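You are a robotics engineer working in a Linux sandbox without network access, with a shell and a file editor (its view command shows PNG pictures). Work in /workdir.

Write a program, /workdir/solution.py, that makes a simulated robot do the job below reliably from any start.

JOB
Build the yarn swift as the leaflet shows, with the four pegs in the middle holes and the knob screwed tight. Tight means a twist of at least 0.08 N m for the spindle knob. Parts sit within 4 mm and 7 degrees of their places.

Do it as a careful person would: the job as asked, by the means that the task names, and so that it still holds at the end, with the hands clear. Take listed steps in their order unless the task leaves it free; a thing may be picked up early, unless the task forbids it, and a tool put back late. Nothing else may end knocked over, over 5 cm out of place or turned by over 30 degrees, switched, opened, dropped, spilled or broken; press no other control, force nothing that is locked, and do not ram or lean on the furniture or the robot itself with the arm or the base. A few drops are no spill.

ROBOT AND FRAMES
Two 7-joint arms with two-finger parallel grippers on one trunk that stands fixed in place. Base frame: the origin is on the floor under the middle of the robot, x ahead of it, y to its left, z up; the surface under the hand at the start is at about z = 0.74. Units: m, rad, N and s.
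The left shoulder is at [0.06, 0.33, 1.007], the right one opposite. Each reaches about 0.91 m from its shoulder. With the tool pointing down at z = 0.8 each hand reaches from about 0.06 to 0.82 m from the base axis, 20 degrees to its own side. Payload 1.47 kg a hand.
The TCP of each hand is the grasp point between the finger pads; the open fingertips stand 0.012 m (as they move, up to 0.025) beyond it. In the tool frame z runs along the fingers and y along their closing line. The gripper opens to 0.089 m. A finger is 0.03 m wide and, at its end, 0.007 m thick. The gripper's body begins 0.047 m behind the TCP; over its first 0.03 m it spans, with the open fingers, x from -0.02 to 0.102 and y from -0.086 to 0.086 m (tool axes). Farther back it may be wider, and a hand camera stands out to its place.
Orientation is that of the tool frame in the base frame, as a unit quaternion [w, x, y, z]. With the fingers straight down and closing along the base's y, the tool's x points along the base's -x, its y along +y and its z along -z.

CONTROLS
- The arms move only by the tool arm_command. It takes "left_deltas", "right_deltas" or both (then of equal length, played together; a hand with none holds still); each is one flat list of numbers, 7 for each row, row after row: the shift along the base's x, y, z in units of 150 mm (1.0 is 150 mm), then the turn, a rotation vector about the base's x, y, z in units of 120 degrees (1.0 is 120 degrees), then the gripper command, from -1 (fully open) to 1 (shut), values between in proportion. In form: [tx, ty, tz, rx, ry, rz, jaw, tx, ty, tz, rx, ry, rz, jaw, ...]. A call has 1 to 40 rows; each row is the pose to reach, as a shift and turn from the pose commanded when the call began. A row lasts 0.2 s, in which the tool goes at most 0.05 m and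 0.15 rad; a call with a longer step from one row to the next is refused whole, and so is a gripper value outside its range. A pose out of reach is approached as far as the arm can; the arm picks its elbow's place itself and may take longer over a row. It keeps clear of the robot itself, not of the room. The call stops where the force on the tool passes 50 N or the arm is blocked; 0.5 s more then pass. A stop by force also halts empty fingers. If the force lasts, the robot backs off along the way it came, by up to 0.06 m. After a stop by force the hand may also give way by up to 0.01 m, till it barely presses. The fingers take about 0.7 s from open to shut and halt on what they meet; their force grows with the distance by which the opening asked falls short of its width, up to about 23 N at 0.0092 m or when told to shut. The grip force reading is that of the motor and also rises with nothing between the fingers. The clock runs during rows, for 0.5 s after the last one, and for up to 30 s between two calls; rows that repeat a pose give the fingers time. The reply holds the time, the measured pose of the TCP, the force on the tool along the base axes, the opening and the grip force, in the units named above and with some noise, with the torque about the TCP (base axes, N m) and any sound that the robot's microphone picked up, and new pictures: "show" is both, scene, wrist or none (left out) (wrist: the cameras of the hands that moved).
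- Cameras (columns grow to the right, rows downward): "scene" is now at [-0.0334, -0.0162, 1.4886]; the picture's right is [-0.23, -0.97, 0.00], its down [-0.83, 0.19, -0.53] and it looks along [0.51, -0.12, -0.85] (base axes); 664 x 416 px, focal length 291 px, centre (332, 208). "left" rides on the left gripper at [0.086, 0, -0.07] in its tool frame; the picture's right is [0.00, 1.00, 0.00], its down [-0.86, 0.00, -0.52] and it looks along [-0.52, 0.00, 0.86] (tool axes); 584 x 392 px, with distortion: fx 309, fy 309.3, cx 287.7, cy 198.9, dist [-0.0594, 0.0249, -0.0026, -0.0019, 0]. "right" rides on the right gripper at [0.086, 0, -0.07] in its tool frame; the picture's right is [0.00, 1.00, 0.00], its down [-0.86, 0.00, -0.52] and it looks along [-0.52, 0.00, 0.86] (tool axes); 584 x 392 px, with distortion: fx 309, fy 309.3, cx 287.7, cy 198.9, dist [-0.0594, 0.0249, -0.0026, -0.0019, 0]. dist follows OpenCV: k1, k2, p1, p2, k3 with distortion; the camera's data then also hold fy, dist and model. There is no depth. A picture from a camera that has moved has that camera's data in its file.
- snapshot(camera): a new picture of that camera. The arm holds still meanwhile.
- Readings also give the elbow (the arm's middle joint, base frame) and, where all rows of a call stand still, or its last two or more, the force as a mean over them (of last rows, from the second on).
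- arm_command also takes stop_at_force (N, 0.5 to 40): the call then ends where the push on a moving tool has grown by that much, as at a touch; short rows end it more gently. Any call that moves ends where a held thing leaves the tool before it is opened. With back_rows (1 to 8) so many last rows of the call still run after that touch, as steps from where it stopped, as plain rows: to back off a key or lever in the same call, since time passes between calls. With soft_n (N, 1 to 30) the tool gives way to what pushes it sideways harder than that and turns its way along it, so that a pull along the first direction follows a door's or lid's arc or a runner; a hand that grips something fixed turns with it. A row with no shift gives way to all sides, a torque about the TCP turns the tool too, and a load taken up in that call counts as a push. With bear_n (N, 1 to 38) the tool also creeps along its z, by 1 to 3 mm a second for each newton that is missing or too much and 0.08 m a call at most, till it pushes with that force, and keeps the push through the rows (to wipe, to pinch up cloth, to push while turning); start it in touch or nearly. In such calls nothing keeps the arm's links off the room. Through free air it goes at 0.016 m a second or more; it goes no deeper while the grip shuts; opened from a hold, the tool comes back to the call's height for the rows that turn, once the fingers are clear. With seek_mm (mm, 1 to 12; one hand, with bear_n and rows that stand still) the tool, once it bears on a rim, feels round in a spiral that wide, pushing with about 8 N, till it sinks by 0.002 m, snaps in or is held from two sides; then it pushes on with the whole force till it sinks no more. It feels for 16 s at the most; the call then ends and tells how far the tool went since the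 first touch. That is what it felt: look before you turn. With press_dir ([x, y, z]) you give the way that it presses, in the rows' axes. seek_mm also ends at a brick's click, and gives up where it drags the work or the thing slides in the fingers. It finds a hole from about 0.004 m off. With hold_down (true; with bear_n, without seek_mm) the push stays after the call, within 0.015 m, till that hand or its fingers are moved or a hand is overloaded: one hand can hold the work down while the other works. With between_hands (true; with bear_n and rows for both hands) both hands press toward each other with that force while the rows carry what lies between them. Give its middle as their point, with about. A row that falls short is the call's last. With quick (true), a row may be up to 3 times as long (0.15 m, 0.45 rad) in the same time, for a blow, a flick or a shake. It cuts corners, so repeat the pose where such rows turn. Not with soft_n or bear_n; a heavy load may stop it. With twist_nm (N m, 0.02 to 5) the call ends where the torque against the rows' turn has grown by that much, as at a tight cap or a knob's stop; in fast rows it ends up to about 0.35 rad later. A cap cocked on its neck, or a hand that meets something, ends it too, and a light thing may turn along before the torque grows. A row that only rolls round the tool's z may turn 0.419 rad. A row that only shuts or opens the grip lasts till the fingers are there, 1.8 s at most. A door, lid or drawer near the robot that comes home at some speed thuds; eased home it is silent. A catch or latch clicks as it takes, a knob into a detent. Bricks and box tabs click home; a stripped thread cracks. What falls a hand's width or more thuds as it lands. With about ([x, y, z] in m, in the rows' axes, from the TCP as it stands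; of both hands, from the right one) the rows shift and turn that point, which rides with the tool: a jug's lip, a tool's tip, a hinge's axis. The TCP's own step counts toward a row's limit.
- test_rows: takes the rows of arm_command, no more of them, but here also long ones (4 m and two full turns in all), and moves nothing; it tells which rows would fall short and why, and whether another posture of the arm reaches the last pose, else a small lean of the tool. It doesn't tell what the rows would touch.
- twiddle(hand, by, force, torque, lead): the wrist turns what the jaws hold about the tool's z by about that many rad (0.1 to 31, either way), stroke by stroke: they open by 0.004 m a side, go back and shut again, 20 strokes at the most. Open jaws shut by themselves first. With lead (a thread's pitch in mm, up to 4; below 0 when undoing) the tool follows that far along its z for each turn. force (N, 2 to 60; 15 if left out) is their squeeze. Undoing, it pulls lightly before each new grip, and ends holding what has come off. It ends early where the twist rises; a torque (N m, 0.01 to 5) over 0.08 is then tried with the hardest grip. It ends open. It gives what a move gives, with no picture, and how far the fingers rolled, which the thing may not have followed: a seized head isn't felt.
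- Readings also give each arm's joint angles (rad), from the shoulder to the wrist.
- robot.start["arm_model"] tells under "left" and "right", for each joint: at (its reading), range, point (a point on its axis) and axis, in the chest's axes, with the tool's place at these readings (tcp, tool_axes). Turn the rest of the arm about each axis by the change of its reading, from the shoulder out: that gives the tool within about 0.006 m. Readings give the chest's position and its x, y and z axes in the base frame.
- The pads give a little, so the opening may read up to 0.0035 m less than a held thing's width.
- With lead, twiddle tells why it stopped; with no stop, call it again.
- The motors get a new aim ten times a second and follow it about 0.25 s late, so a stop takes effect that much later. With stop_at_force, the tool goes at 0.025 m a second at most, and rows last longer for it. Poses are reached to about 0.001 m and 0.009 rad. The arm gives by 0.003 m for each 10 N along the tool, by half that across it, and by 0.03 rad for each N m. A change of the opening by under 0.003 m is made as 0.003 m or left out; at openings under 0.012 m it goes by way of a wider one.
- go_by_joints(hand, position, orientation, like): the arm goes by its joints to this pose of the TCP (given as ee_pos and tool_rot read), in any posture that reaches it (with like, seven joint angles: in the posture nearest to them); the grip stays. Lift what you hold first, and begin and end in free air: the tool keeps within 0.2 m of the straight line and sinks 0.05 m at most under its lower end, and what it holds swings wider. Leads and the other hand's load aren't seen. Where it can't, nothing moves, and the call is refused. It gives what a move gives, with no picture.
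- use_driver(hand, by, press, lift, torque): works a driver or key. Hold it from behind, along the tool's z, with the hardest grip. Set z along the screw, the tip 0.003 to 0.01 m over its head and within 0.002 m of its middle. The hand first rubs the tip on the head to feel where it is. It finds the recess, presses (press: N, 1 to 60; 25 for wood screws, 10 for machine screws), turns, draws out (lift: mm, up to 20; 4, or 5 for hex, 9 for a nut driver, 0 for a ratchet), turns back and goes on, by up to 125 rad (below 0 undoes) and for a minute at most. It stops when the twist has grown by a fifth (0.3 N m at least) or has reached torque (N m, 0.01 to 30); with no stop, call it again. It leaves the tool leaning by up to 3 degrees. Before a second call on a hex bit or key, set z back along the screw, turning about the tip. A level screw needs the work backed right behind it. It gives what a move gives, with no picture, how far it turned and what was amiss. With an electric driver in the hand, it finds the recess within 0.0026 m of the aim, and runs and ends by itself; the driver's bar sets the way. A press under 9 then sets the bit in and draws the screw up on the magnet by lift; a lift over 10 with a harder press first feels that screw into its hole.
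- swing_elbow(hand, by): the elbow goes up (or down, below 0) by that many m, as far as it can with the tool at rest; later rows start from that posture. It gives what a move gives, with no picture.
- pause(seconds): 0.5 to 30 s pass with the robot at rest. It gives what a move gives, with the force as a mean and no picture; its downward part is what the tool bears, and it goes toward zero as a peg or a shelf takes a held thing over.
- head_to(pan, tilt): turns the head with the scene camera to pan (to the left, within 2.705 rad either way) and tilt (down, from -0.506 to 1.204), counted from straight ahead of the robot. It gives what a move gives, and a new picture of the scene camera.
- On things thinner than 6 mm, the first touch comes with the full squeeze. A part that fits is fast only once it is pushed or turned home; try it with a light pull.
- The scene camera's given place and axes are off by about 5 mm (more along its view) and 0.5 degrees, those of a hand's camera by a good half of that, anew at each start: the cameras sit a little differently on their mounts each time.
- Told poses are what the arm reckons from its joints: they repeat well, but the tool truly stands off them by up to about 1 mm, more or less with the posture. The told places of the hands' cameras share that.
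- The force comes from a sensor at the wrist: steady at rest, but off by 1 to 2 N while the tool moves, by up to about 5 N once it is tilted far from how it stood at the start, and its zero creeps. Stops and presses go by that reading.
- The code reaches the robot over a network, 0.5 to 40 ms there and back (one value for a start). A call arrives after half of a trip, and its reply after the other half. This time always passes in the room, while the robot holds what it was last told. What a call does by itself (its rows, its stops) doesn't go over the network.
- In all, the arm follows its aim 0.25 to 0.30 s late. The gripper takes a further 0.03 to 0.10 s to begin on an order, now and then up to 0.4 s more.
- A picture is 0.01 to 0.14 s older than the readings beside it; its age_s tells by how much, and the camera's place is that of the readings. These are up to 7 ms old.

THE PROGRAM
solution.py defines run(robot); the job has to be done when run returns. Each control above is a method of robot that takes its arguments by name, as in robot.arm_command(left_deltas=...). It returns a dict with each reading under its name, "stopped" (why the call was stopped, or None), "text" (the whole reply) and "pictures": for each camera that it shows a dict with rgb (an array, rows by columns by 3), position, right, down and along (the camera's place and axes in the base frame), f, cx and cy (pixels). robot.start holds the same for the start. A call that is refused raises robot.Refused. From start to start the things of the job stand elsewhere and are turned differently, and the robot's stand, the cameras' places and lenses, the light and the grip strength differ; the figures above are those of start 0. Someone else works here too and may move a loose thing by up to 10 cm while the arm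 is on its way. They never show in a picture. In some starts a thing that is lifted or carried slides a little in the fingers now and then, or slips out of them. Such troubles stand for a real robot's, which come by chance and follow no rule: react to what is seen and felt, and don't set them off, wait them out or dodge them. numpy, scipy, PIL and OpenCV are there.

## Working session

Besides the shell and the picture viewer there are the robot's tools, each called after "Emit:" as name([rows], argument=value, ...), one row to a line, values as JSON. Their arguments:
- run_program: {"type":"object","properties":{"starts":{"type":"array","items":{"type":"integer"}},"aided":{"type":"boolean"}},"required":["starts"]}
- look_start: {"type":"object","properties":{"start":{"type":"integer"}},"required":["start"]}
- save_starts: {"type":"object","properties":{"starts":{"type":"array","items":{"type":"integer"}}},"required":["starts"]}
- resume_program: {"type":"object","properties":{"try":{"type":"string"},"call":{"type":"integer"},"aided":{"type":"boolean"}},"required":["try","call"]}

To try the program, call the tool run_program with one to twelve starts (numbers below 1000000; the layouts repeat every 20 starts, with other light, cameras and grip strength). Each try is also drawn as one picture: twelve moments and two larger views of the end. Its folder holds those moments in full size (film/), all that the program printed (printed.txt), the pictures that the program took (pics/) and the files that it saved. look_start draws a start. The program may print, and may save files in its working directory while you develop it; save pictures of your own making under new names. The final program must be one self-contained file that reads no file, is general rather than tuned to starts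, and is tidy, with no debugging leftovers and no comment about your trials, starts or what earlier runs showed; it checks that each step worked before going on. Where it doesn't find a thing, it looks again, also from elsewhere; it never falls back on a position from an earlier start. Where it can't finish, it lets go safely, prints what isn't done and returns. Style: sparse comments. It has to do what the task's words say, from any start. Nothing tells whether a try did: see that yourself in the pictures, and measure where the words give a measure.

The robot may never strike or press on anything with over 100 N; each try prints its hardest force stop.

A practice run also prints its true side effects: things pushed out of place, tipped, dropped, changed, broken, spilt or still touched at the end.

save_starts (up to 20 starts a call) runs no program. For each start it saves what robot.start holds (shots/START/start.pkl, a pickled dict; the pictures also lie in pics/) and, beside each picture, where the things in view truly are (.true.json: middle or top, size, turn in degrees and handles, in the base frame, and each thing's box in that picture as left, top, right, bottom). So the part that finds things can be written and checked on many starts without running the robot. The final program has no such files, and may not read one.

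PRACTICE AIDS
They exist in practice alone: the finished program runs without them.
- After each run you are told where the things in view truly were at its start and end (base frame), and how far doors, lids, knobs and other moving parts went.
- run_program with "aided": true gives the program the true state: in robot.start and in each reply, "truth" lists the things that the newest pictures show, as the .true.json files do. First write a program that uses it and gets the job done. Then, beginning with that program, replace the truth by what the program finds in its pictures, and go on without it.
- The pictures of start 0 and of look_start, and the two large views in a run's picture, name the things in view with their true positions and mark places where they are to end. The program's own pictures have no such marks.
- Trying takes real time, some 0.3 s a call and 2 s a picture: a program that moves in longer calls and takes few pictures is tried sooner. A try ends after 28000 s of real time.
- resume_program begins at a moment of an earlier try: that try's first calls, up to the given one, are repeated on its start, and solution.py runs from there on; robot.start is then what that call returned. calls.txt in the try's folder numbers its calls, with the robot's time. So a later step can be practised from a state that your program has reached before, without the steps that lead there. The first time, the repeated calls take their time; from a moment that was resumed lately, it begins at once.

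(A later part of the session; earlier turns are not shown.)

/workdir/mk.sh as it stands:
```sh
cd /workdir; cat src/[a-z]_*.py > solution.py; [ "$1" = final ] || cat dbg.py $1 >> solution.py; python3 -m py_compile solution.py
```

```bash
cd /workdir && sed -n 1,280p src/i_*.py
```

```text
# ---------------------------------------------------------------- the job

PITCH, PRESS, TIGHT, STROKE = 0.00125, 9.0, 0.08, 1.9


class Trouble(Exception):
    """A step didn't go as planned and has to be looked at anew."""


class Job:
    def __init__(self, robot):
        self.robot = robot
        self.hands = [Hand(robot, side) for side in ('left', 'right')]
        self.scene = Scene()
        self.planner = Planner(self.scene, self.hands)
        self.head, self.sought = Mount(), []
        self.mapped = self.tight = self.checked = False

    # ------------------------------------------------------------ moving about

    def wake(self):
        """Draws both hands back from the start, before anything is known of the table."""
        for hand in self.hands:
            back = np.array([0.34, hand.sign * max(0.36, abs(hand.T[1, 3]) - 0.15), 1.05]) - hand.T[:3, 3]
            count = int(np.linalg.norm(back) / 0.04) + 1
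            hand.follow([shifted(hand.T, back * k / count) for k in range(1, count + 1)])
            hand.straighten(hand.rest)

    def travel(self, hand, target):
        """Up, across and down to the target, with the other hand out of the way."""
        if target is not hand.rest:
            self.park(self.hands[hand is self.hands[0]])
        gap, stops = self.planner.route(hand, target)
        if gap < 0.003 and target is not hand.rest:
            raise Trouble(f'no free way for the {hand.side} arm')
        poses = hand.line(hand.T, stops[0], 0.025) if stops[0][2, 3] > hand.T[2, 3] + 0.001 else []
        for a, b in zip(stops, stops[1:]):
            poses += poses[-1:] + hand.line(a, b, 0.035)
        if stops[-1][2, 3] > target[2, 3] + 0.001:
            poses += poses[-1:] + hand.line(stops[-1], target, 0.02)
        stopped = hand.follow(poses + poses[-1:])
        self.check_hold(hand)
        if stopped or np.abs(hand.T - target).max() > 0.04 or np.linalg.norm(hand.T[:3, 3] - target[:3, 3]) > 0.008:
            if not stopped and target is not hand.rest:
                hand.missed.append(target)
            raise Trouble(f"the {hand.side} arm didn't get there")

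    def park(self, hand):
        if apart(hand.T, hand.rest) > 0.02:
            self.travel(hand, hand.rest)
        if not hand.held and hand.twisted():
            hand.straighten(hand.rest)

    # ------------------------------------------------------------ looking

    def overview(self):
        for hand in self.hands if self.scene.room else ():
            self.park(hand)
        return View(self.robot.head_to(pan=0.0, tilt=1.0)['pictures']['scene'], self.head)

    def map_room(self):
        """Maps the free space anew, with the head camera set true by the parts whose places are known."""
        view, bodies = self.overview(), self.scene.bodies()
        fit([view], [Group(bodies, np.zeros(6))], reaches=(5, 4, 3, 2, 2), with_mount=True)
        log('head', self.head.T[:3, 3] * 1000, np.degrees(turn_vector(self.head.T[:3, :3])))
        self.scene.room, self.mapped = Room(view, bodies), True

    def look_at(self, place, hands=None, yaw=None, height=0.19):
        found = self.planner.viewpoint(hands or self.hands, place, yaw, height)
        if not found:
            raise Trouble('no hand can look there')
        self.travel(*found)
        return found[0].look()

    def see(self, body):
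        """Looks at a part that ought to lie on the table; tells whether it is where it was thought to be."""
        before, view = body.T, self.look_at(body.middle)
        if not self.scene.spot(view, body):
            self.scene.lose(body)
            raise Trouble(f'the {body.name} is not where it was')
        self.scene.glance(view, body)
        return apart(before, body.T) < 0.012

    def survey(self):
        self.wake()
        view = self.overview()
        self.scene.survey(view)
        self.scene.room = Room(view, self.scene.bodies())

    def calibrate(self, hand):
        """Fits the camera's true place on the hand from views of one bar from several sides."""
        scene = self.scene
        bars = [scene.parts[name] for name in BARS[1:] if scene.parts[name] not in scene.lost]
        if not bars:
            return self.find(scene.parts['cross foot'])
        body = min(bars, key=lambda bar: abs(np.hypot(*(bar.T[:2, 3] - hand.shoulder[:2])) - 0.4) + 0.1 * (bar.name in FEET))
        views, places = [], []
        for wrist, height in ((-1.9, 0.19), (-0.3, 0.15), (1.5, 0.17)):
            views.append(self.look_at(body.T[:3, 3], [hand], hand.bearing(body.T) + np.pi + wrist, height))
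            if not scene.spot(views[-1], body):
                scene.lose(body)
                raise Trouble(f'the {body.name} is not where it was')
            places.append(body.T[:3, 3])
        body.T = pose(np.mean(places, 0), body.T[:3, :3])
        fit(views, [Group([body], (0.004, 0.004, 0, 0, 0, 0.03))], scene.bodies(body), (20, 16, 12, 8, 6, 4, 2.5, 2, 2), True)
        scores = [agreement(view, [body], scene.bodies(body)) for view in views]
        log('cal', hand.mount.T[:3, 3] * 1000, np.degrees(turn_vector(hand.mount.T[:3, :3])), np.array(scores))
        if min(scores) < 0.65:
            hand.mount.T, body.T = np.eye(4), pose(places[-1], body.T[:3, :3])
            raise Trouble(f"the {hand.side} camera's views don't agree")
        hand.mount.sure = True
        for view in views:
            scene.glance(view, body)

    def find(self, body):
        """Looks for a part: where it was last, where the head camera suspects it, round the swift, then all over."""
        scene = self.scene
        lead = scene.company(body)[0]
        self.sought.append(body)

        def looks():
            yield lead.middle, None
            leads = [place for _, place in scene.leads(Paint(self.overview(), lead.name, scene.bodies()))]
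            yield from product(leads[:2], (None, np.pi / 2))
            for corner in np.arange(1, 8, 2) * np.pi / 4 if scene.built else ():
                T = scene.built[0].T @ flat(0, 0, 0, corner)
                yield apply(T, [-0.05, 0, 0]), yaw_of(T)
            yield from product(leads[2:6] + scene.room.tour(), (None, np.pi / 2))

        for place, yaw in looks():
            with suppress(Trouble):
                if self.examine(lead, place, yaw):
                    self.sought.remove(body)
                    self.mapped = False
                    return
        scene.lose(lead)
        raise Trouble(f"the {lead.name} can't be found")

    def examine(self, body, place, yaw):
        """Looks for a lost part round a place; a loose one has to show from a second side too."""
        scene, views = self.scene, []
        for height in (0.24, 0.19 if body.name in BARS else 0.15):
            views.append(self.look_at(place, yaw=yaw, height=height))
            scene.lose(body)
            scene.glance(views[-1])
            if scene.built and body not in scene.built and views[-1].inside(views[-1].project(scene.built[0].middle), 60):
                scene.spot_swift(views[-1])
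            if not scene.seek(views, body, place):
                return False
            if not scene.is_loose(body) or not views[-1].mount.sure:
                break
            hand = next(hand for hand in self.hands if hand.view is views[-1])
            place, yaw = body.middle, yaw_of(hand.T) - np.copysign(1.4, hand.wrist(hand.T))
        return True

    # ------------------------------------------------------------ handling

    def check_hold(self, hand):
        body = hand.held
        if body and hand.opening < GRIPS[body.name][0] - 0.006:
            hand.held = None
            self.scene.lose(body)
            raise Trouble(f'the {body.name} slipped out of the fingers')

    def reach_for(self, hand, body, hold):
        """Sets the open fingers round a part, looking on the way; False if it has to be planned anew."""
        scene = self.scene
        hand.grip(GRIPS[body.name][0] + JAW_PLAY)
        grasp = body.T @ inverse(hold)
        heights = [z for z in (0.16, 0.12, 0.09) if hand.slack(shifted(grasp, UP * z)) > 0.005]
        for height in heights[:1] + [0.05]:
            planned = body.T
            self.travel(hand, shifted(grasp, UP * height))
            view = hand.look()
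            if not scene.spot(view, body):
                if height < 0.1 and heights:
                    return False
                scene.lose(body)
                raise Trouble(f'the {body.name} is not where it was')
            if height > 0.1:
                scene.glance(view, *scene.company(body))
            if apart(planned, body.T) > 0.006 or np.abs(planned - body.T).max() > 0.08:
                return False
            grasp = body.T @ inverse(hold)
        if self.planner.rate(hand, [grasp], body)[0] == np.inf:
            return False
        hand.move(at_height(grasp, hand.T[2, 3]), shifted(grasp, UP * 0.035), step=0.015, rest=0)
        if hand.move(grasp, step=0.004, stop_at_force=4):
            scene.lose(body)
            raise Trouble(f'the fingers met something at the {body.name}')
        return bool(scene.track(hand.look(), scene.company(body), (0.001, 0.001, 0.0005, 0.002, 0.002, 0.01), least=0.5))

    def pick(self, body, goals):
        """Takes a part up so that it can be put at one of the goals."""
        scene = self.scene
        for _ in range(5):
            plan = self.planner.transfer(body, goals, scene.built)
            if not plan:
                raise Trouble(f'no way to take the {body.name}')
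            hand = plan.hand
            log('plan', body.name, plan.cost, hand.side, plan.grasp[:3, 3], yaw_of(plan.grasp), lean_of(plan.grasp))
            if hand.twisted():
                self.park(hand)
            if self.reach_for(hand, body, plan.hold):
                break
        else:
            scene.lose(body)
            raise Trouble(f"can't get at the {body.name}")
        hand.grip(0)
        if abs(hand.opening - GRIPS[body.name][0] + 0.001) > 0.004:
            scene.lose(body)
            raise Trouble(f"the fingers didn't shut on the {body.name}")
        hand.held, hand.hold = body, inverse(hand.T) @ body.T
        hand.hold[1, 3] = plan.hold[1, 3]
        hand.taken = inverse(hand.view.told) @ hand.T @ hand.hold
        if body in scene.racked:
            scene.racked.remove(body)
        hand.move(shifted(hand.T, UP * 0.025), step=0.005)
        self.check_hold(hand)
        scene.spot_load(hand.look(), hand)
        return plan

    def release(self, hand):
        """Opens the fingers a little and draws them up."""
        body, hand.held = hand.held, None
        if hand.jaw == 1:
            hand.grip((GRIPS[body.name][0] if body else hand.opening) + JAW_PLAY)
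        hand.move(shifted(hand.T, UP * 0.035), step=0.007, rest=0)

    def set_down(self, hand, goal):
        """Puts the held part on the table."""
        self.travel(hand, shifted(goal @ inverse(hand.hold), UP * 0.03))
        self.scene.spot_load(hand.look(), hand)
        target = goal @ inverse(hand.hold)
        hand.move(at_height(target, hand.T[2, 3]), shifted(target, UP * 0.02), step=0.006, rest=0)
        hand.move(shifted(target, -UP * 0.005), step=0.002, rest=0, stop_at_force=3)
        self.check_hold(hand)
        self.release(hand)

    def move_over(self, body, goals):
        """Takes a loose part to another place on the table."""
        plan = self.pick(body, goals)
        self.set_down(plan.hand, plan.place)
        self.see(body)

    def choose(self, bodies):
        """The first of the parts that can be taken to its goal; None if something was moved to make way for one."""
        scene = self.scene
        for body in bodies:
            if self.planner.hindrance(body) < 20:
                return body
            other, goal = self.planner.way_clearing(body)
            log('make way', other and other.name, goal if goal is None else goal[:3, 3])
            if other in scene.built:
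                self.steer(scene.built, [pose((goal - other.T)[:3, 3] * t) for t in np.arange(1, 17) / 16])
                return scene.lose(body)
            if other:
                return self.move_over(other, [goal])
        scene.lose(bodies[0])
        raise Trouble(f'no way to take the {bodies[0].name}')

    def steer(self, moved, motions):
        """Takes the swift by a bar and moves it, or only its arms, level through these motions."""
        cost, hand, bar, hold = self.planner.handle(moved, motions[-1])
        if np.isinf(cost) or not self.reach_for(hand, bar, hold):
            raise Trouble("can't get hold of the swift")
        hand.grip(0)
        start = hand.T
        hand.follow([motion @ start for motion in motions], stop_at_force=8)
        carry(moved, on_table(hand.T) @ inverse(on_table(start)))
        self.release(hand)

    def line_up(self, hand, goal, support, height):
        """Brings the held part to a height over its seat, seeing both in one picture; gives the tool's pose at the seat."""
        scene = self.scene
        for _ in range(5):
            view = hand.look()
            self.check_hold(hand)
            if not scene.spot_load(view, hand):
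```

```bash
cd /workdir && sed -n 281,540p src/i_*.py; cat lg.sh
```

```text
                raise Trouble(f"the {hand.held.name} can't be made out between the fingers")
            if not scene.spot(view, support):
                self.travel(hand, at_height(hand.T, max(hand.T[2, 3], TABLE + 0.2)))
                if not scene.spot(hand.look(), support):
                    scene.lose(support)
                    raise Trouble(f'the {support.name} is not where it was')
            target = goal() @ inverse(hand.hold)
            miss = hand.held.T[:3, 3] - goal()[:3, 3] - UP * height
            log('miss', miss * 1000, np.degrees(turn_vector(hand.held.T[:3, :3] @ goal()[:3, :3].T)))
            if np.hypot(*miss[:2]) > 0.008:
                if not self.planner.is_free(hand.held, goal(), scene.company(support)):
                    raise Trouble(f'there is no room for the {hand.held.name}')
                self.travel(hand, shifted(target, UP * (height + 0.03)))
                continue
            hand.move(at_height(target, hand.T[2, 3]), shifted(target, UP * height), step=0.006)
            if np.abs(miss).max() < 0.0015 and np.abs(hand.held.T - shifted(goal(), UP * height)).max() < 0.02:
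                break
        return target

    def lower(self, hand, goal, support, height):
        """Lowers the held part from a height onto its seat, or the knob onto the thread."""
        name = hand.held.name
        self.travel(hand, shifted(goal() @ inverse(hand.hold), UP * (height + 0.025)))
        # the camera tells least well how far ahead a peg's tip is, so later tries feel that way
        for nudge in (0, 0, 0.003, -0.003) if name == 'peg' else (0, 0, 0):
            target = self.line_up(hand, goal, support, height)
            target = shifted(target, flat(0, 0, 0, yaw_of(target))[:3, 0] * nudge)
            for k in range(2 if name == 'peg' else 3):
                if k:
                    hand.circle(at_height(target, hand.T[2, 3]))
                hand.move(at_height(target, hand.T[2, 3]), shifted(target, -UP * (0.001 if name == 'peg' else 0.003)),
                          step=0.0015, rest=0, stop_at_force=3)
                self.check_hold(hand)
                left = hand.T[2, 3] - target[2, 3]
                log('lowered', left * 1000, hand.force, bool(hand.reply['stopped']))
                if left < 0.002 + THREAD * (name == 'knob'):
                    return
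            height = height if name == 'peg' else left + 0.004
            hand.move(shifted(hand.T, UP * (height - left)), step=0.003)
        raise Trouble(f"the {name} doesn't go home")

    def confirm(self, hand, body, goal):
        """Looks whether a part that was let go sits where it belongs, and counts it as built."""
        scene = self.scene
        for turned in (0.0, 1.2):
            view = self.look_at(body.T[:3, 3], [hand], yaw_of(hand.T) + turned, 0.21 if body.name == 'peg' else 0.18)
            before = goal()
            if scene.spot_swift(view):
                body.T = goal() @ inverse(before) @ body.T
                if scene.seated(view, body, goal()):
                    if body.name not in BARS:
                        body.T = at_height(goal(), body.T[2, 3]) if body.name == 'knob' else goal()
                    scene.built.append(body)
                    scene.glance(view)
                    return
        scene.lose(body)
        raise Trouble(f"the {body.name} doesn't sit right")

    # ------------------------------------------------------------ the steps

    def lay_foot(self):
        foot = self.scene.parts['spindle foot']
        for body, goal in self.planner.preparations():
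            self.move_over(body, [goal])
        if self.see(foot):
            self.scene.built.append(foot)

    def mount(self, name):
        """Threads a part onto the spindle."""
        scene, body = self.scene, self.scene.parts[name]
        if not self.choose([body]):
            return
        if not body.upright:
            return self.move_over(body, self.planner.goals(body))
        plan = self.pick(body, [scene.seat(name)])
        hand, spin = plan.hand, inverse(scene.seat(name)) @ plan.place
        height = SPINDLE + 0.004 - SEATS[name][0] - {'cross foot': FOOT[2] / 2, 'upper arm': ARM[2] / 2}.get(name, 0)
        self.lower(hand, lambda: scene.seat(name) @ spin, scene.built[0], height)
        if name == 'knob':
            self.stroke(hand)
        self.release(hand)
        self.confirm(hand, body, lambda: scene.seat(name) @ spin)

    def stroke(self, hand):
        """Turns the knob as far as the wrist goes; the push keeps the feet from turning along. Tells whether it got stiff."""
        return hand.roll(max(hand.wrist(hand.T) + STROKE, 0.3), bear_n=PRESS, twist_nm=0.07)

    def tighten(self, hand, zero):
        """Turns on in small steps and gives the highest twist that the knob bore."""
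        best = 0.0
        for k in range(10):
            hand.roll(0.05, 0.025, bear_n=PRESS + 3 * (k > 5), hold_down=True)
            best = max(best, hand.twist() - zero)
            log('twist', best, hand.force, hand.T[:3, 3] * 1000)
            if best > 1.55 * TIGHT or k > 2 and best < 0.5 * TIGHT:
                break
        return best

    def screw(self):
        scene, knob = self.scene, self.scene.parts['knob']
        hold = holds(knob)[0][1]

        def grasp(hand, wrist):
            place = at_height(scene.seat('knob'), knob.T[2, 3])
            return flat(*place[:3, 3], hand.bearing(place) + np.pi + wrist) @ inverse(hold)

        hand = min(self.hands, key=lambda hand: self.planner.rate(hand, [grasp(hand, w) for w in np.linspace(-STROKE, STROKE, 9)], knob).max()
                   + apart(hand.T, knob.T))
        hand.grip(GRIPS['knob'][0] + JAW_PLAY)
        self.travel(hand, shifted(grasp(hand, STROKE), UP * 0.04))
        for _ in range(22):
            view = hand.look()
            if not scene.spot_swift(view):
                scene.lose(knob)
                raise Trouble('the swift is not where it was')
            if not scene.track(view, [knob], (0.0004, 0.0004, 0.001, 0.001, 0.001, 0), least=0.5):
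                scene.built.remove(knob)
                scene.lose(knob)
                raise Trouble('the knob is not on the spindle')
            target = grasp(hand, STROKE)
            log('knob', (knob.T[:3, 3] - scene.seat('knob')[:3, 3]) * 1000, np.degrees(yaw_of(scene.built[0].T)), apart(target, hand.T) * 1000)
            if apart(target, hand.T) > 0.006:
                self.travel(hand, shifted(target, UP * 0.04))
                continue
            if hand.move(at_height(target, hand.T[2, 3]), target, step=0.004, stop_at_force=4):
                raise Trouble('the fingers met something at the knob')
            zero = hand.twist()
            hand.grip(0)
            twist = self.tighten(hand, zero) if self.stroke(hand) else 0.0
            knob.T = at_height(knob.T, max(knob.T[2, 3] - PITCH * STROKE / np.pi, scene.seat('knob')[2, 3]))
            hand.jaw = -0.05
            hand.move(shifted(hand.T, UP * 0.006), rest=2)
            if twist > 1.2 * TIGHT:
                self.release(hand)
                scene.built.remove(knob)
                self.confirm(hand, knob, lambda: scene.seat('knob'))
                if knob.T[2, 3] > scene.seat('knob')[2, 3] + 0.003:
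                    raise Trouble('the knob is stiff before it is home')
                self.tight = True
                return
            hand.move(shifted(grasp(hand, STROKE), UP * 0.002))
        raise Trouble("the knob doesn't get tight")

    def plant(self):
        """Sets one more peg into a middle hole."""
        scene = self.scene
        vacant = scene.vacant()
        pegs = sorted((peg for peg in scene.pegs if peg not in [*scene.built, *scene.lost]), key=lambda peg: (peg in scene.racked, peg.T[0, 3]))
        if not (peg := self.choose(pegs)):
            return
        plan = self.pick(peg, scene.seats(peg))
        hand, hole = plan.hand, vacant[plan.goal]
        spin = inverse(scene.holes()[hole]) @ plan.place
        self.lower(hand, lambda: scene.holes()[hole] @ spin, scene.built[0], TENON + 0.017)
        self.release(hand)
        self.confirm(hand, peg, lambda: scene.holes()[hole] @ spin)

    def inspect(self):
        """Looks the whole swift over from two sides; whatever is amiss becomes a step to do again."""
        scene = self.scene
        centre = scene.built[0].T
        doubtful = [body for body in scene.built if body.name in ('peg', 'knob')]
        for k in range(3):
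            view = self.look_at(centre[:3, 3], yaw=yaw_of(nearest_turn(centre, flat(0, 0, 0, np.pi), np.pi / 2)) + (0.3, -1.2, 1.2)[k], height=0.24)
            if not scene.spot_swift(view):
                scene.lose(scene.built[0])
                raise Trouble('the swift is not where it was')
            for body in list(doubtful):
                seat = body.T
                if scene.seated(view, body, seat):
                    doubtful.remove(body)
                body.T = seat
            if k and not doubtful:
                break
        for body in doubtful:
            scene.built.remove(body)
            scene.lose(body)
            self.tight &= body.name != 'knob'
        miss = np.mean([wrap(yaw_of(scene.parts[arm].T) - yaw_of(scene.parts[foot].T), np.pi) for arm, foot in zip(ARMS, FEET)])
        log('inspect', len(doubtful), np.degrees(miss))
        if abs(miss) > 0.05:
            self.steer([body for body in scene.built if body.name in (*ARMS, 'peg')],
                       [scene.built[0].T @ flat(0, 0, 0, -miss * t) @ inverse(scene.built[0].T) for t in np.arange(1, 13) / 12])
        else:
            self.checked = not doubtful

    def steps(self):
        """What is left to do, in order, as (words, action)."""
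        scene = self.scene
        if not scene.room:
            yield 'look over the table', self.survey
        for hand in self.hands:
            if not hand.mount.sure:
                yield f'check the {hand.side} camera', lambda: self.calibrate(hand)
        for body in scene.lost:
            if body.name == 'peg' and body in self.sought and scene.is_loose(body) and scene.racked:
                continue
            yield f'find the {body.name}', lambda: self.find(body)
        if not self.mapped:
            yield 'map the free space', self.map_room
        if not scene.built:
            yield 'lay the spindle foot', self.lay_foot
        for name in list(SEATS)[1:]:
            if scene.parts[name] not in scene.built:
                yield f'put the {name} on', lambda: self.mount(name)
        if not self.tight:
            yield 'screw the knob tight', self.screw
        for peg in scene.pegs:
            if peg not in scene.built:
                yield 'set a peg', self.plant
        if not self.checked:
            yield 'check the swift', self.inspect

    def let_go(self):
        """Puts down whatever is held and takes the fingers clear."""
        for hand in self.hands:
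            if hand.held and (clearing := self.planner.unloading(hand)) is not None:
                with suppress(Trouble):
                    self.set_down(hand, clearing)
            if body := hand.held:
                if lean_of(hand.T) < 0.35:
                    hand.move(at_height(hand.T, TABLE + 0.02), step=0.003, rest=0, stop_at_force=3)
                self.scene.lose(body)
            if hand.T[2, 3] < TABLE + 0.15 or hand.jaw == 1:
                self.release(hand)

    def attempt(self, words, action):
        log('step', words)
        try:
            action()
        except Exception as trouble:
            log('trouble', trouble)
            print(f'{words}: {trouble}')
            return False
        return True

    def build(self):
        tries = Counter()
        while (step := next(self.steps(), None)) and max(tries.values(), default=0) < 8:
            tries[step[0], len(self.scene.built)] += 1
            if not self.attempt(*step):
                self.attempt('let go', self.let_go)
        for hand in self.hands:
            self.attempt(f'take the {hand.side} hand away', lambda: self.park(hand))
        left = dict.fromkeys(words for words, _ in self.steps())
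        print('Not done: ' + '; '.join(left) if left else 'The yarn swift is built.')


def run(robot):
    Job(robot).build()
grep -v "track.* 0\.[789]\|track.* 1.00\| hold .* 0\.[789][0-9]* \[\| miss \|s knob \[\| twist \| site \| head \[" runs/$1/log.txt | cut -c1-170
```

```bash
cd /workdir && sh mk.sh && tail -5 solution.py
```

```text
            if '_resumed' in globals(): _resumed(job)
        job.build()
    finally:
        _pk.dump(_states, open('states.pkl', 'wb'))
        _out('wall %.0f s, cpu %.0f s' % (_time.time() - t0, _time.process_time()))
```

Emit:
run_program(starts=[103,104,106,107,108,109,110,111,113,115,117,100])

```text
start 103: the program ran to its end; ended at 605 s after 355 calls; force stops 0; side effects: none; picture: runs/031_start103/film.png
truly, at the start (base frame, m): 
truly, at the end (base frame, m): spindle foot middle [0.458, -0.018, 0.772], turned -149.0 degrees; cross foot middle [0.458, -0.018, 0.749], turned 122.0 degrees; spacer ring middle [0.458, -0.018, 0.768], turned 109.0 degrees; swift arm middle [0.458, -0.018, 0.786], turned 32.0 degrees; swift arm middle [0.458, -0.018, 0.786], turned -58.0 degrees; yarn peg middle [0.4, 0.076, 0.824], turned -43.0 degrees; yarn peg middle [0.551, 0.041, 0.824], turned -42.0 degrees; yarn peg middle [0.516, -0.111, 0.824], turned -58.0 degrees; yarn peg middle [0.365, -0.076, 0.824], turned -28.0 degrees; spindle knob middle [0.458, -0.018, 0.806], turned -158.0 degrees; pen blank middle [0.423, -0.483, 0.762], turned -90.0 degrees; end knob middle [0.354, -0.595, 0.747], turned -90.0 degrees; pen blank middle [0.423, -0.427, 0.762], turned -90.0 degrees; pen rest middle [0.454, -0.455, 0.75], turned -90.0 degrees; end knob middle [0.354, -0.655, 0.747], turned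 -90.0 degrees; pen block middle [0.484, -0.625, 0.759], turned -90.0 degrees
#355 The yarn swift is built.

start 104: the program ran to its end; ended at 602 s after 358 calls; force stops 0; side effects: none; picture: runs/031_start104/film.png
truly, at the start (base frame, m): 
truly, at the end (base frame, m): spindle foot middle [0.393, 0.069, 0.772], turned -158.0 degrees; cross foot middle [0.393, 0.068, 0.749], turned -67.0 degrees; spacer ring middle [0.393, 0.069, 0.768], turned 60.0 degrees; swift arm middle [0.393, 0.069, 0.786], turned 22.0 degrees; swift arm middle [0.393, 0.069, 0.786], turned -68.0 degrees; yarn peg middle [0.434, -0.033, 0.824], turned -53.0 degrees; yarn peg middle [0.291, 0.028, 0.824], turned -7.0 degrees; yarn peg middle [0.495, 0.11, 0.824], turned -39.0 degrees; yarn peg middle [0.352, 0.171, 0.824], turned 7.0 degrees; spindle knob middle [0.393, 0.069, 0.806], turned 63.0 degrees; pen blank middle [0.423, -0.477, 0.762], turned -90.0 degrees; pen blank middle [0.423, -0.533, 0.762], turned -90.0 degrees; pen rest middle [0.454, -0.505, 0.75], turned -90.0 degrees; end knob middle [0.354, -0.645, 0.747], turned -90.0 degrees; peg holder middle [0.483, -0.359, 0.751], turned -69.0 degrees; end knob middle [0.354, -0.705, 0.747], turned -90.0 degrees
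#358 The yarn swift is built.

start 106: the program ran to its end; ended at 636 s after 362 calls; force stops 0; side effects: none; picture: runs/031_start106/film.png
truly, at the start (base frame, m): spindle foot middle [0.495, -0.059, 0.772], turned -179.0 degrees; cross foot middle [0.593, -0.264, 0.749], turned 11.0 degrees; spacer ring middle [0.414, -0.137, 0.75], turned 85.0 degrees; swift arm middle [0.554, 0.063, 0.748], turned -2.0 degrees; swift arm middle [0.545, 0.15, 0.748], turned -9.0 degrees; yarn peg middle [0.616, -0.35, 0.792], turned -91.0 degrees; yarn peg middle [0.615, -0.406, 0.792], turned -91.0 degrees; yarn peg middle [0.672, -0.35, 0.792], turned -91.0 degrees; yarn peg middle [0.671, -0.406, 0.792], turned -91.0 degrees; spindle knob middle [0.425, -0.294, 0.751], turned -60.0 degrees; leaflet middle [0.839, -0.121, 0.873], turned -91.0 degrees; pen blank middle [0.523, -0.527, 0.762], turned -90.0 degrees; peg holder middle [0.644, -0.378, 0.751], turned -91.0 degrees; pen rest middle [0.554, -0.555, 0.75], turned -90.0 degrees; pen blank middle [0.523, -0.583, 0.762], turned -90.0 degrees; end knob middle [0.454, -0.695, 0.747], turned -90.0 degrees
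truly, at the end (base frame, m): spindle foot middle [0.536, -0.099, 0.772], turned 152.0 degrees; cross foot middle [0.536, -0.099, 0.749], turned 62.0 degrees; spacer ring middle [0.536, -0.099, 0.768], turned 130.0 degrees; swift arm middle [0.536, -0.099, 0.786], turned -30.0 degrees; swift arm middle [0.536, -0.099, 0.786], turned -120.0 degrees; yarn peg middle [0.63, -0.155, 0.824], turned -75.0 degrees; yarn peg middle [0.591, -0.004, 0.824], turned -60.0 degrees; yarn peg middle [0.44, -0.044, 0.824], turned -60.0 degrees; yarn peg middle [0.481, -0.195, 0.824], turned -75.0 degrees; spindle knob middle [0.536, -0.099, 0.806], turned -83.0 degrees; pen blank middle [0.523, -0.527, 0.762], turned -90.0 degrees; pen blank middle [0.523, -0.583, 0.762], turned -90.0 degrees; pen rest middle [0.554, -0.555, 0.75], turned -90.0 degrees
#362 The yarn swift is built.

start 107: the program ran to its end; ended at 640 s after 368 calls; force stops 0; side effects: none; picture: runs/031_start107/film.png
truly, at the start (base frame, m): 
truly, at the end (base frame, m): spindle foot middle [0.407, 0.061, 0.772], turned 58.0 degrees; cross foot middle [0.407, 0.061, 0.749], turned -31.0 degrees; spacer ring middle [0.407, 0.062, 0.768], turned 56.0 degrees; swift arm middle [0.407, 0.062, 0.786], turned -122.0 degrees; swift arm middle [0.407, 0.062, 0.786], turned -32.0 degrees; yarn peg middle [0.349, -0.032, 0.824], turned -62.0 degrees; yarn peg middle [0.314, 0.12, 0.824], turned -32.0 degrees; yarn peg middle [0.465, 0.155, 0.824], turned -61.0 degrees; yarn peg middle [0.5, 0.004, 0.824], turned -47.0 degrees; spindle knob middle [0.407, 0.061, 0.806], turned -121.0 degrees; end knob middle [0.354, -0.545, 0.747], turned -90.0 degrees; pen blank middle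 [0.423, -0.433, 0.762], turned -90.0 degrees; end knob middle [0.354, -0.605, 0.747], turned -90.0 degrees; pen blank middle [0.423, -0.377, 0.762], turned -90.0 degrees; pen rest middle [0.454, -0.405, 0.75], turned -90.0 degrees; pen block middle [0.484, -0.575, 0.759], turned -90.0 degrees
#368 The yarn swift is built.

start 108: the program ran to its end; ended at 664 s after 384 calls; force stops 0; side effects: none; picture: runs/031_start108/film.png
truly, at the start (base frame, m): spindle foot middle [0.658, -0.136, 0.772], turned 130.0 degrees; cross foot middle [0.542, -0.291, 0.749], turned 2.0 degrees; spacer ring middle [0.459, -0.389, 0.75], turned -4.0 degrees; swift arm middle [0.609, 0.042, 0.748], turned -174.0 degrees; swift arm middle [0.58, 0.148, 0.748], turned 3.0 degrees; yarn peg middle [0.588, -0.409, 0.792], turned -61.0 degrees; yarn peg middle [0.615, -0.458, 0.792], turned -61.0 degrees; yarn peg middle [0.637, -0.382, 0.792], turned -61.0 degrees; yarn peg middle [0.664, -0.431, 0.792], turned -61.0 degrees; spindle knob middle [0.521, -0.441, 0.751], turned -139.0 degrees; pen blank middle [0.573, -0.527, 0.762], turned -90.0 degrees; pen blank middle [0.573, -0.583, 0.762], turned -90.0 degrees; pen rest middle [0.604, -0.555, 0.75], turned -90.0 degrees; end knob middle [0.504, -0.695, 0.747], turned -90.0 degrees; peg holder middle [0.626, -0.42, 0.751], turned -61.0 degrees; end knob middle [0.504, -0.755, 0.747], turned -90.0 degrees
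truly, at the end (base frame, m): spindle foot middle [0.545, -0.105, 0.772], turned -133.0 degrees; cross foot middle [0.545, -0.105, 0.749], turned -42.0 degrees; spacer ring middle [0.544, -0.105, 0.768], turned -5.0 degrees; swift arm middle [0.544, -0.105, 0.786], turned -133.0 degrees; swift arm middle [0.545, -0.105, 0.786], turned -43.0 degrees; yarn peg middle [0.624, -0.18, 0.824], turned -29.0 degrees; yarn peg middle [0.62, -0.025, 0.824], turned -13.0 degrees; yarn peg middle [0.469, -0.184, 0.824], turned -28.0 degrees; yarn peg middle [0.465, -0.029, 0.824], turned -14.0 degrees; spindle knob middle [0.545, -0.105, 0.806], turned -33.0 degrees; pen blank middle [0.573, -0.527, 0.762], turned -90.0 degrees; pen blank middle [0.573, -0.583, 0.762], turned -90.0 degrees; pen rest middle [0.604, -0.555, 0.75], turned -90.0 degrees; peg holder middle [0.625, -0.422, 0.751], turned -61.0 degrees
#384 The yarn swift is built.

start 109: the program ran to its end; ended at 678 s after 387 calls; force stops 0; side effects: none; picture: runs/031_start109/film.png
truly, at the start (base frame, m): spindle foot middle [0.335, 0.051, 0.772], turned 2.0 degrees; cross foot middle [0.355, -0.236, 0.749], turned 32.0 degrees; spacer ring middle [0.519, -0.353, 0.75], turned -159.0 degrees; swift arm middle [0.373, 0.145, 0.748], turned 5.0 degrees; swift arm middle [0.397, 0.226, 0.748], turned 6.0 degrees; yarn peg middle [0.495, -0.216, 0.792], turned -90.0 degrees; yarn peg middle [0.496, -0.272, 0.792], turned -90.0 degrees; yarn peg middle [0.551, -0.215, 0.792], turned -90.0 degrees; yarn peg middle [0.552, -0.271, 0.792], turned -90.0 degrees; spindle knob middle [0.255, -0.362, 0.751], turned 26.0 degrees; pen blank middle [0.373, -0.427, 0.762], turned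 -90.0 degrees; pen blank middle [0.373, -0.483, 0.762], turned -90.0 degrees; pen rest middle [0.404, -0.455, 0.75], turned -90.0 degrees; peg holder middle [0.523, -0.244, 0.751], turned -90.0 degrees; leaflet middle [0.691, -0.001, 0.873], turned -88.0 degrees; pen block middle [0.434, -0.625, 0.759], turned -90.0 degrees
truly, at the end (base frame, m): spindle foot middle [0.34, 0.004, 0.772], turned -48.0 degrees; cross foot middle [0.34, 0.005, 0.749], turned 44.0 degrees; spacer ring middle [0.34, 0.004, 0.768], turned -56.0 degrees; swift arm middle [0.34, 0.004, 0.786], turned -44.0 degrees; swift arm middle [0.34, 0.004, 0.786], turned 44.0 degrees; yarn peg middle [0.261, -0.072, 0.824], turned -31.0 degrees; yarn peg middle [0.419, 0.081, 0.824], turned -46.0 degrees; yarn peg middle [0.261, 0.081, 0.824], turned -13.0 degrees; yarn peg middle [0.419, -0.073, 0.824], turned -45.0 degrees; spindle knob middle [0.34, 0.004, 0.806], turned 43.0 degrees; pen blank middle [0.373, -0.483, 0.762], turned -90.0 degrees; pen blank middle [0.373, -0.427, 0.762], turned -90.0 degrees; pen rest middle [0.404, -0.455, 0.75], turned -90.0 degrees; end knob middle [0.304, -0.595, 0.747], turned -90.0 degrees; end knob middle [0.304, -0.655, 0.747], turned -90.0 degrees; pen block middle [0.434, -0.625, 0.759], turned -90.0 degrees
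#387 The yarn swift is built.

start 110: the program ran to its end; ended at 637 s after 374 calls; force stops 0; side effects: none; picture: runs/031_start110/film.png
truly, at the start (base frame, m): 
truly, at the end (base frame, m): spindle foot middle [0.488, -0.023, 0.772], turned 5.0 degrees; cross foot middle [0.488, -0.023, 0.749], turned -84.0 degrees; spacer ring middle [0.488, -0.023, 0.768], turned -73.0 degrees; swift arm middle [0.488, -0.022, 0.786], turned -174.0 degrees; swift arm middle [0.488, -0.022, 0.786], turned -84.0 degrees; yarn peg middle [0.499, -0.132, 0.824], turned -70.0 degrees; yarn peg middle [0.597, -0.012, 0.824], turned -25.0 degrees; yarn peg middle [0.477, 0.087, 0.824], turned 6.0 degrees; yarn peg middle [0.379, -0.033, 0.824], turned -24.0 degrees; spindle knob middle [0.488, -0.023, 0.806], turned -154.0 degrees; end knob middle [0.404, -0.545, 0.747], turned -90.0 degrees; end knob middle [0.404, -0.605, 0.747], turned -90.0 degrees; pen blank middle [0.473, -0.433, 0.762], turned -90.0 degrees; pen blank middle [0.473, -0.377, 0.762], turned -90.0 degrees; pen rest middle [0.504, -0.405, 0.75], turned -90.0 degrees; pen block middle [0.534, -0.575, 0.759], turned -90.0 degrees
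truly, parts that move: door lever turns from 0 (shut) to 40 (open) degrees: -0 at the start, -0 to -0 on the way, -0 at the end
#113 put the upper arm on: the fingers met something at the upper arm
#374 The yarn swift is built.

start 111: the program ran to its end; ended at 661 s after 396 calls; force stops 0; side effects: none; picture: runs/031_start111/film.png
truly, at the start (base frame, m): 
truly, at the end (base frame, m): spindle foot middle [0.482, -0.008, 0.772], turned 23.0 degrees; cross foot middle [0.482, -0.008, 0.749], turned -66.0 degrees; spacer ring middle [0.482, -0.008, 0.768], turned -3.0 degrees; swift arm middle [0.482, -0.008, 0.786], turned 24.0 degrees; swift arm middle [0.482, -0.008, 0.786], turned -66.0 degrees; yarn peg middle [0.381, -0.052, 0.824], turned -81.0 degrees; yarn peg middle [0.526, -0.109, 0.824], turned -112.0 degrees; yarn peg middle [0.438, 0.093, 0.824], turned -67.0 degrees; yarn peg middle [0.582, 0.036, 0.824], turned -96.0 degrees; spindle knob middle [0.482, -0.008, 0.806], turned 157.0 degrees; end knob middle [0.404, -0.545, 0.747], turned -90.0 degrees; end knob middle [0.404, -0.605, 0.747], turned -90.0 degrees; pen blank middle [0.473, -0.433, 0.762], turned -90.0 degrees; pen blank middle [0.473, -0.377, 0.762], turned -90.0 degrees; pen rest middle [0.504, -0.405, 0.75], turned -90.0 degrees; pen block middle [0.534, -0.575, 0.759], turned -90.0 degrees
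#396 The yarn swift is built.

start 113: the program ran to its end; ended at 728 s after 417 calls; force stops 0; side effects: none; picture: runs/031_start113/film.png
truly, at the start (base frame, m): 
truly, at the end (base frame, m): spindle foot middle [0.396, 0.055, 0.772], turned -60.0 degrees; cross foot middle [0.396, 0.055, 0.749], turned 31.0 degrees; spacer ring middle [0.395, 0.056, 0.768], turned 159.0 degrees; swift arm middle [0.396, 0.056, 0.786], turned -59.0 degrees; swift arm middle [0.396, 0.056, 0.786], turned 31.0 degrees; yarn peg middle [0.452, -0.038, 0.824], turned -90.0 degrees; yarn peg middle [0.49, 0.112, 0.824], turned -58.0 degrees; yarn peg middle [0.339, 0.151, 0.824], turned -7.0 degrees; yarn peg middle [0.302, -0.001, 0.824], turned -44.0 degrees; spindle knob middle [0.396, 0.055, 0.806], turned -177.0 degrees; end knob middle [0.304, -0.495, 0.747], turned -90.0 degrees; end knob middle [0.304, -0.555, 0.747], turned -90.0 degrees; pen blank middle [0.373, -0.383, 0.762], turned -90.0 degrees; pen block middle [0.434, -0.525, 0.759], turned -90.0 degrees; pen blank middle [0.373, -0.327, 0.762], turned -90.0 degrees; pen rest middle [0.404, -0.355, 0.75], turned -90.0 degrees
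#54 put the cross foot on: the cross foot slipped out of the fingers
#148 put the upper arm on: the upper arm slipped out of the fingers
#417 The yarn swift is built.

start 115: the program ran to its end; ended at 1104 s after 651 calls; force stops 0; side effects: none; picture: runs/031_start115/film.png
truly, at the start (base frame, m): 
truly, at the end (base frame, m): spindle foot middle [0.493, -0.05, 0.772], turned -3.0 degrees; cross foot middle [0.493, -0.05, 0.749], turned 88.0 degrees; spacer ring middle [0.492, -0.05, 0.768], turned 175.0 degrees; swift arm middle [0.492, -0.05, 0.786], turned -3.0 degrees; swift arm middle [0.492, -0.05, 0.786], turned -93.0 degrees; yarn peg middle [0.383, -0.044, 0.824], turned -48.0 degrees; yarn peg middle [0.602, -0.056, 0.824], turned -63.0 degrees; yarn peg middle [0.498, 0.059, 0.824], turned -48.0 degrees; yarn peg middle [0.486, -0.16, 0.824], turned -63.0 degrees; spindle knob middle [0.493, -0.05, 0.806], turned 15.0 degrees; pen blank middle [0.523, -0.433, 0.762], turned -90.0 degrees; pen blank middle [0.523, -0.377, 0.762], turned -90.0 degrees; pen rest middle [0.554, -0.405, 0.75], turned -90.0 degrees; pen block middle [0.584, -0.575, 0.759], turned -90.0 degrees
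#151 put the knob on: no way to take the knob
#210 put the knob on: can't get at the knob
#265 put the knob on: can't get at the knob
#325 put the knob on: can't get at the knob
#374 put the knob on: can't get at the knob
#651 The yarn swift is built.

start 117: the program ran to its end; ended at 719 s after 402 calls; force stops 0; side effects: none; picture: runs/031_start117/film.png
truly, at the start (base frame, m): 
truly, at the end (base frame, m): spindle foot middle [0.546, -0.071, 0.772], turned 38.0 degrees; cross foot middle [0.546, -0.071, 0.749], turned -51.0 degrees; spacer ring middle [0.546, -0.07, 0.768], turned 136.0 degrees; swift arm middle [0.546, -0.071, 0.786], turned 38.0 degrees; swift arm middle [0.546, -0.071, 0.786], turned -52.0 degrees; yarn peg middle [0.459, -0.137, 0.824], turned -83.0 degrees; yarn peg middle [0.478, 0.016, 0.824], turned -33.0 degrees; yarn peg middle [0.633, -0.003, 0.824], turned 23.0 degrees; yarn peg middle [0.614, -0.157, 0.824], turned -133.0 degrees; spindle knob middle [0.546, -0.071, 0.806], turned 179.0 degrees; pen blank middle [0.573, -0.527, 0.762], turned -90.0 degrees; pen blank middle [0.573, -0.583, 0.762], turned -90.0 degrees; pen rest middle [0.604, -0.555, 0.75], turned -90.0 degrees
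#33 lay the spindle foot: the spindle foot slipped out of the fingers
#344 set a peg: the peg slipped out of the fingers
#402 The yarn swift is built.

start 100: the program ran to its end; ended at 656 s after 384 calls; force stops 0; side effects: none; picture: runs/031_start100/film.png
truly, at the start (base frame, m): spindle foot middle [0.343, -0.015, 0.772], turned -15.0 degrees; cross foot middle [0.438, -0.274, 0.749], turned 23.0 degrees; spacer ring middle [0.284, -0.358, 0.75], turned -82.0 degrees; swift arm middle [0.4, 0.077, 0.748], turned 3.0 degrees; swift arm middle [0.407, 0.173, 0.748], turned 3.0 degrees; yarn peg middle [0.467, -0.385, 0.792], turned -81.0 degrees; yarn peg middle [0.476, -0.441, 0.792], turned -81.0 degrees; yarn peg middle [0.523, -0.377, 0.792], turned -81.0 degrees; yarn peg middle [0.532, -0.432, 0.792], turned -81.0 degrees; spindle knob middle [0.353, -0.403, 0.751], turned 127.0 degrees; pen blank middle [0.373, -0.527, 0.762], turned -90.0 degrees; pen blank middle [0.373, -0.583, 0.762], turned -90.0 degrees; pen rest middle [0.404, -0.555, 0.75], turned -90.0 degrees; end knob middle [0.304, -0.695, 0.747], turned -90.0 degrees; peg holder middle [0.499, -0.409, 0.751], turned -81.0 degrees; pen block middle [0.434, -0.725, 0.759], turned -90.0 degrees
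truly, at the end (base frame, m): spindle foot middle [0.382, -0.045, 0.772], turned -45.0 degrees; cross foot middle [0.381, -0.045, 0.749], turned 46.0 degrees; spacer ring middle [0.382, -0.046, 0.768], turned -82.0 degrees; swift arm middle [0.382, -0.046, 0.786], turned -42.0 degrees; swift arm middle [0.382, -0.046, 0.786], turned 47.0 degrees; yarn peg middle [0.464, -0.118, 0.824], turned -57.0 degrees; yarn peg middle [0.458, 0.035, 0.824], turned -13.0 degrees; yarn peg middle [0.3, 0.028, 0.824], turned -26.0 degrees; yarn peg middle [0.308, -0.126, 0.824], turned -28.0 degrees; spindle knob middle [0.382, -0.045, 0.806], turned 172.0 degrees; pen blank middle [0.373, -0.527, 0.762], turned -90.0 degrees; pen blank middle [0.373, -0.583, 0.762], turned -90.0 degrees; pen rest middle [0.404, -0.555, 0.75], turned -90.0 degrees; peg holder middle [0.499, -0.409, 0.751], turned -81.0 degrees; end knob middle [0.304, -0.695, 0.747], turned -90.0 degrees; pen block middle [0.434, -0.725, 0.759], turned -90.0 degrees
#384 The yarn swift is built.
```

```bash
cd /workdir; sh lg.sh 031_start115 | sed -n 1,400p | grep -n "" | sed -n 40,190p
```

```text
40:   [98] track knob 0.00 [ 433.6 -269.1  740. ] -0.0
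41:#147 279s plan knob 1.804 right [ 0.5  -0.23  0.77] -1.833 0.0
42:   [100] track knob 0.05 [ 492.7 -236.6  740.1] -0.0
43:#151 PRINT put the knob on: no way to take the knob
44:#151 287s step let go
45:#151 287s step put the knob on
46:#151 287s make way spindle foot [ 0.48 -0.06  0.74]
47:#163 308s step find the knob
48:#165 311s sought 1 1.543 [ 517.02 -220.1   731.19] [0. 0. 1.]
49:#167 315s sought 2 1.546 [ 519.99 -218.89  740.03] [0. 0. 1.]
50:#167 315s step map the free space
51:#169 322s step put the knob on
52:#169 322s plan knob 1.149 right [ 0.52 -0.22  0.77] -0.262 0.0
53:   [113] track knob 0.28 [ 520.3 -219.2  740.2] -0.0
54:#178 334s plan knob 1.139 right [ 0.52 -0.22  0.77] -0.262 0.0
55:   [117] track knob 0.28 [ 520.5 -219.4  740.2] -0.0
56:#186 343s plan knob 1.143 right [ 0.52 -0.22  0.77] -0.262 0.0
57:   [121] track knob 0.11 [ 520.1 -219.4  740.3] -0.0
58:#194 352s plan knob 1.139 right [ 0.52 -0.22  0.77] -0.262 0.0
59:   [125] track knob 0.28 [ 520.5 -219.3  740.2] -0.0
60:#202 361s plan knob 1.134 right [ 0.52 -0.22  0.77] -0.262 0.0
61:   [129] track knob 0.23 [ 520.1 -219.2  740.2] 0.0
62:#210 PRINT put the knob on: can't get at the knob
63:#210 370s step let go
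64:#211 372s step find the knob
65:#213 377s sought 1 1.522 [ 509.38 -224.75  754.64] [0.86 0.52 0.  ]
66:#215 382s sought 2 1.524 [ 519.97 -218.73  739.66] [-0.  0.  1.]
67:#215 382s step map the free space
68:#217 388s step put the knob on
69:#217 388s plan knob 1.131 right [ 0.52 -0.22  0.77] -0.262 0.0
70:   [137] track knob 0.46 [ 520.1 -219.2  740.2] -0.0
71:#226 401s plan knob 1.126 right [ 0.52 -0.22  0.77] -0.262 0.0
72:   [141] track knob 0.28 [ 520.2 -219.1  740.1] -0.0
73:#237 420s plan knob 1.135 right [ 0.52 -0.22  0.77] -0.262 0.0
74:   [145] track knob 0.36 [ 520.  -219.3  740.3] -0.0
75:#249 444s plan knob 1.129 right [ 0.52 -0.22  0.77] -0.262 0.0
76:   [149] track knob 0.28 [ 520.5 -219.2  740.2] -0.0
77:#257 452s plan knob 1.134 right [ 0.52 -0.22  0.77] -0.262 0.0
78:   [153] track knob 0.46 [ 520.4 -219.2  740.3] -0.0
79:#265 PRINT put the knob on: can't get at the knob
80:#265 462s step let go
81:#266 463s step find the knob
82:#268 468s sought 1 1.538 [ 509.53 -224.88  755.34] [0.85 0.52 0.  ]
83:#270 473s sought 2 1.585 [ 519.79 -218.7   739.7 ] [ 0. -0.  1.]
84:#270 473s step map the free space
85:#272 480s step put the knob on
86:#272 480s plan knob 1.133 right [ 0.52 -0.22  0.77] -0.262 0.0
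87:   [161] track knob 0.28 [ 520.4 -219.2  740.3] -0.0
88:#281 492s plan knob 1.126 right [ 0.52 -0.22  0.77] -0.262 0.0
89:   [165] track knob 0.46 [ 520.6 -219.2  740.2] -0.0
90:#292 512s plan knob 1.132 right [ 0.52 -0.22  0.77] -0.262 0.0
91:   [169] track knob 0.46 [ 520.3 -219.1  740.2] -0.0
92:#303 532s plan knob 1.126 right [ 0.52 -0.22  0.77] -0.262 0.0
93:   [173] track knob 0.28 [ 520.2 -219.3  740.3] -0.0
94:#314 551s plan knob 1.123 right [ 0.52 -0.22  0.77] -0.262 0.0
95:   [177] track knob 0.28 [ 520.2 -219.1  740.4] -0.0
96:#325 PRINT put the knob on: can't get at the knob
97:#325 571s step let go
98:#326 573s step find the knob
99:#328 578s sought 1 1.54 [ 518.67 -219.16  736.72] [0. 0. 1.]
100:#330 583s sought 2 1.586 [ 519.9  -218.75  739.68] [-0.  0.  1.]
101:#330 583s step map the free space
102:#333 592s step put the knob on
103:#333 592s plan knob 1.124 right [ 0.52 -0.22  0.77] -0.262 0.0
104:   [185] track knob 0.28 [ 520.1 -219.1  740.1] -0.0
105:#342 604s plan knob 1.12 right [ 0.52 -0.22  0.77] -0.262 0.0
106:   [189] track knob 0.28 [ 520.3 -219.3  740.2] -0.0
107:#350 613s plan knob 1.124 right [ 0.52 -0.22  0.77] -0.262 0.0
108:   [193] track knob 0.28 [ 520.5 -219.3  740.2] -0.0
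109:#358 622s plan knob 1.122 right [ 0.52 -0.22  0.77] -0.262 0.0
110:   [197] track knob 0.28 [ 520.2 -219.2  740.3] -0.0
111:#366 631s plan knob 1.115 right [ 0.52 -0.22  0.77] -0.262 0.0
112:   [201] track knob 0.28 [ 520.5 -219.3  740.3] -0.0
113:#374 PRINT put the knob on: can't get at the knob
114:#374 640s step let go
115:#375 642s step find the knob
116:#377 647s sought 1 1.555 [ 528.69 -213.13  754.03] [-0.85 -0.53 -0.  ]
117:#379 652s sought 2 1.547 [ 519.86 -218.88  739.96] [-0.  0.  1.]
118:#379 652s step map the free space
119:#381 658s step put the knob on
120:#381 658s plan knob 1.126 right [ 0.52 -0.22  0.77] -0.262 0.0
121:   [209] track knob 0.28 [ 520.4 -219.3  740.2] -0.0
122:#390 671s plan knob 1.12 right [ 0.52 -0.22  0.77] -0.262 0.0
123:   [213] track knob 0.28 [ 520.2 -219.3  740.3] -0.0
124:#401 690s plan knob 1.117 right [ 0.52 -0.22  0.77] -0.262 0.0
125:   [217] track knob 0.28 [ 520.2 -219.2  740.3] -0.0
126:#409 699s plan knob 1.116 right [ 0.52 -0.22  0.77] -0.262 0.0
127:   [221] track knob 0.28 [ 520.2 -219.3  740.3] -0.0
128:#420 719s plan knob 1.117 right [ 0.52 -0.22  0.77] -0.262 0.0
129:   [225] track knob 0.52 [ 520.6 -219.3  740.3] -0.0
130:#440 754s lowered 7.759 [ 0.  -0.1  0.4] True
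131:#445 762s seated knob [-0.17  0.06  7.7 ] 0.255 89.423
132:#445 762s step screw the knob tight
133:#561 978s seated knob [ 0.35 -0.1   0.55] 0.163 30.162
134:#561 978s step set a peg
135:#561 978s plan peg 0.004 right [ 0.57 -0.23  0.83] -3.092 0.001
136:#578 1002s lowered -1.259 [-0.1  0.4  0.4] False
137:   [265] track peg 0.68 [381.8 -44.1 778.6] 41.6
138:#582 1007s seated peg [ 0.24  0.36 -0.41] 0.351 -0.219
139:#582 1007s step set a peg
140:#582 1007s plan peg 0.001 right [ 0.57 -0.29  0.83] -3.094 0.002
141:#599 1031s lowered -0.666 [0.  0.4 0.4] False
142:#603 1036s seated peg [ 0.17  0.09 -1.08] 0.6 -0.275
143:#603 1036s step set a peg
144:#603 1036s plan peg 0.004 right [ 0.62 -0.23  0.83] -3.093 0.001
145:#614 1048s hold peg 0.695 [ 0.71  0.62 82.74] [-1.36 -0.06  0.  ] 0.107
146:#620 1060s lowered -0.595 [-0.3  0.1 -0.1] False
147:#624 1064s seated peg [-0.17  0.31 -0.96] 0.501 -0.002
148:#624 1064s step set a peg
149:#624 1064s plan peg 0.003 right [ 0.62 -0.28  0.83] -3.093 0.001
150:#641 1089s lowered -0.158 [ 0.   0.1 -0.2] False
151:#645 1093s seated peg [-0.16  0.14 -0.57] 0.194 -0.001
152:#645 1093s step check the swift
153:#647 1095s seated knob [-0.25 -0.11 -0.44] 0.077 0.0
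154:#647 1095s seated peg [ 0.14  0.12 -0.1 ] 0.089 -0.0
155:   [303] track peg 0.00 [601.8 -56.5 778.8] 26.3
156:#647 1095s seated peg [-0.15  0.21 -0.36] 0.178 -0.001
157:#647 1095s seated peg [-0.3   0.05 -0.36] 0.237 0.001
158:#649 1098s seated peg [ 0.11  0.09 -0.5 ] 0.125 -0.001
159:#649 1098s inspect 0 -2.696
160:#649 1098s step take the left hand away
161:#649 1098s step take the right hand away
162:#651 PRINT The yarn swift is built.
163:wall 1759 s, cpu 72 s
```

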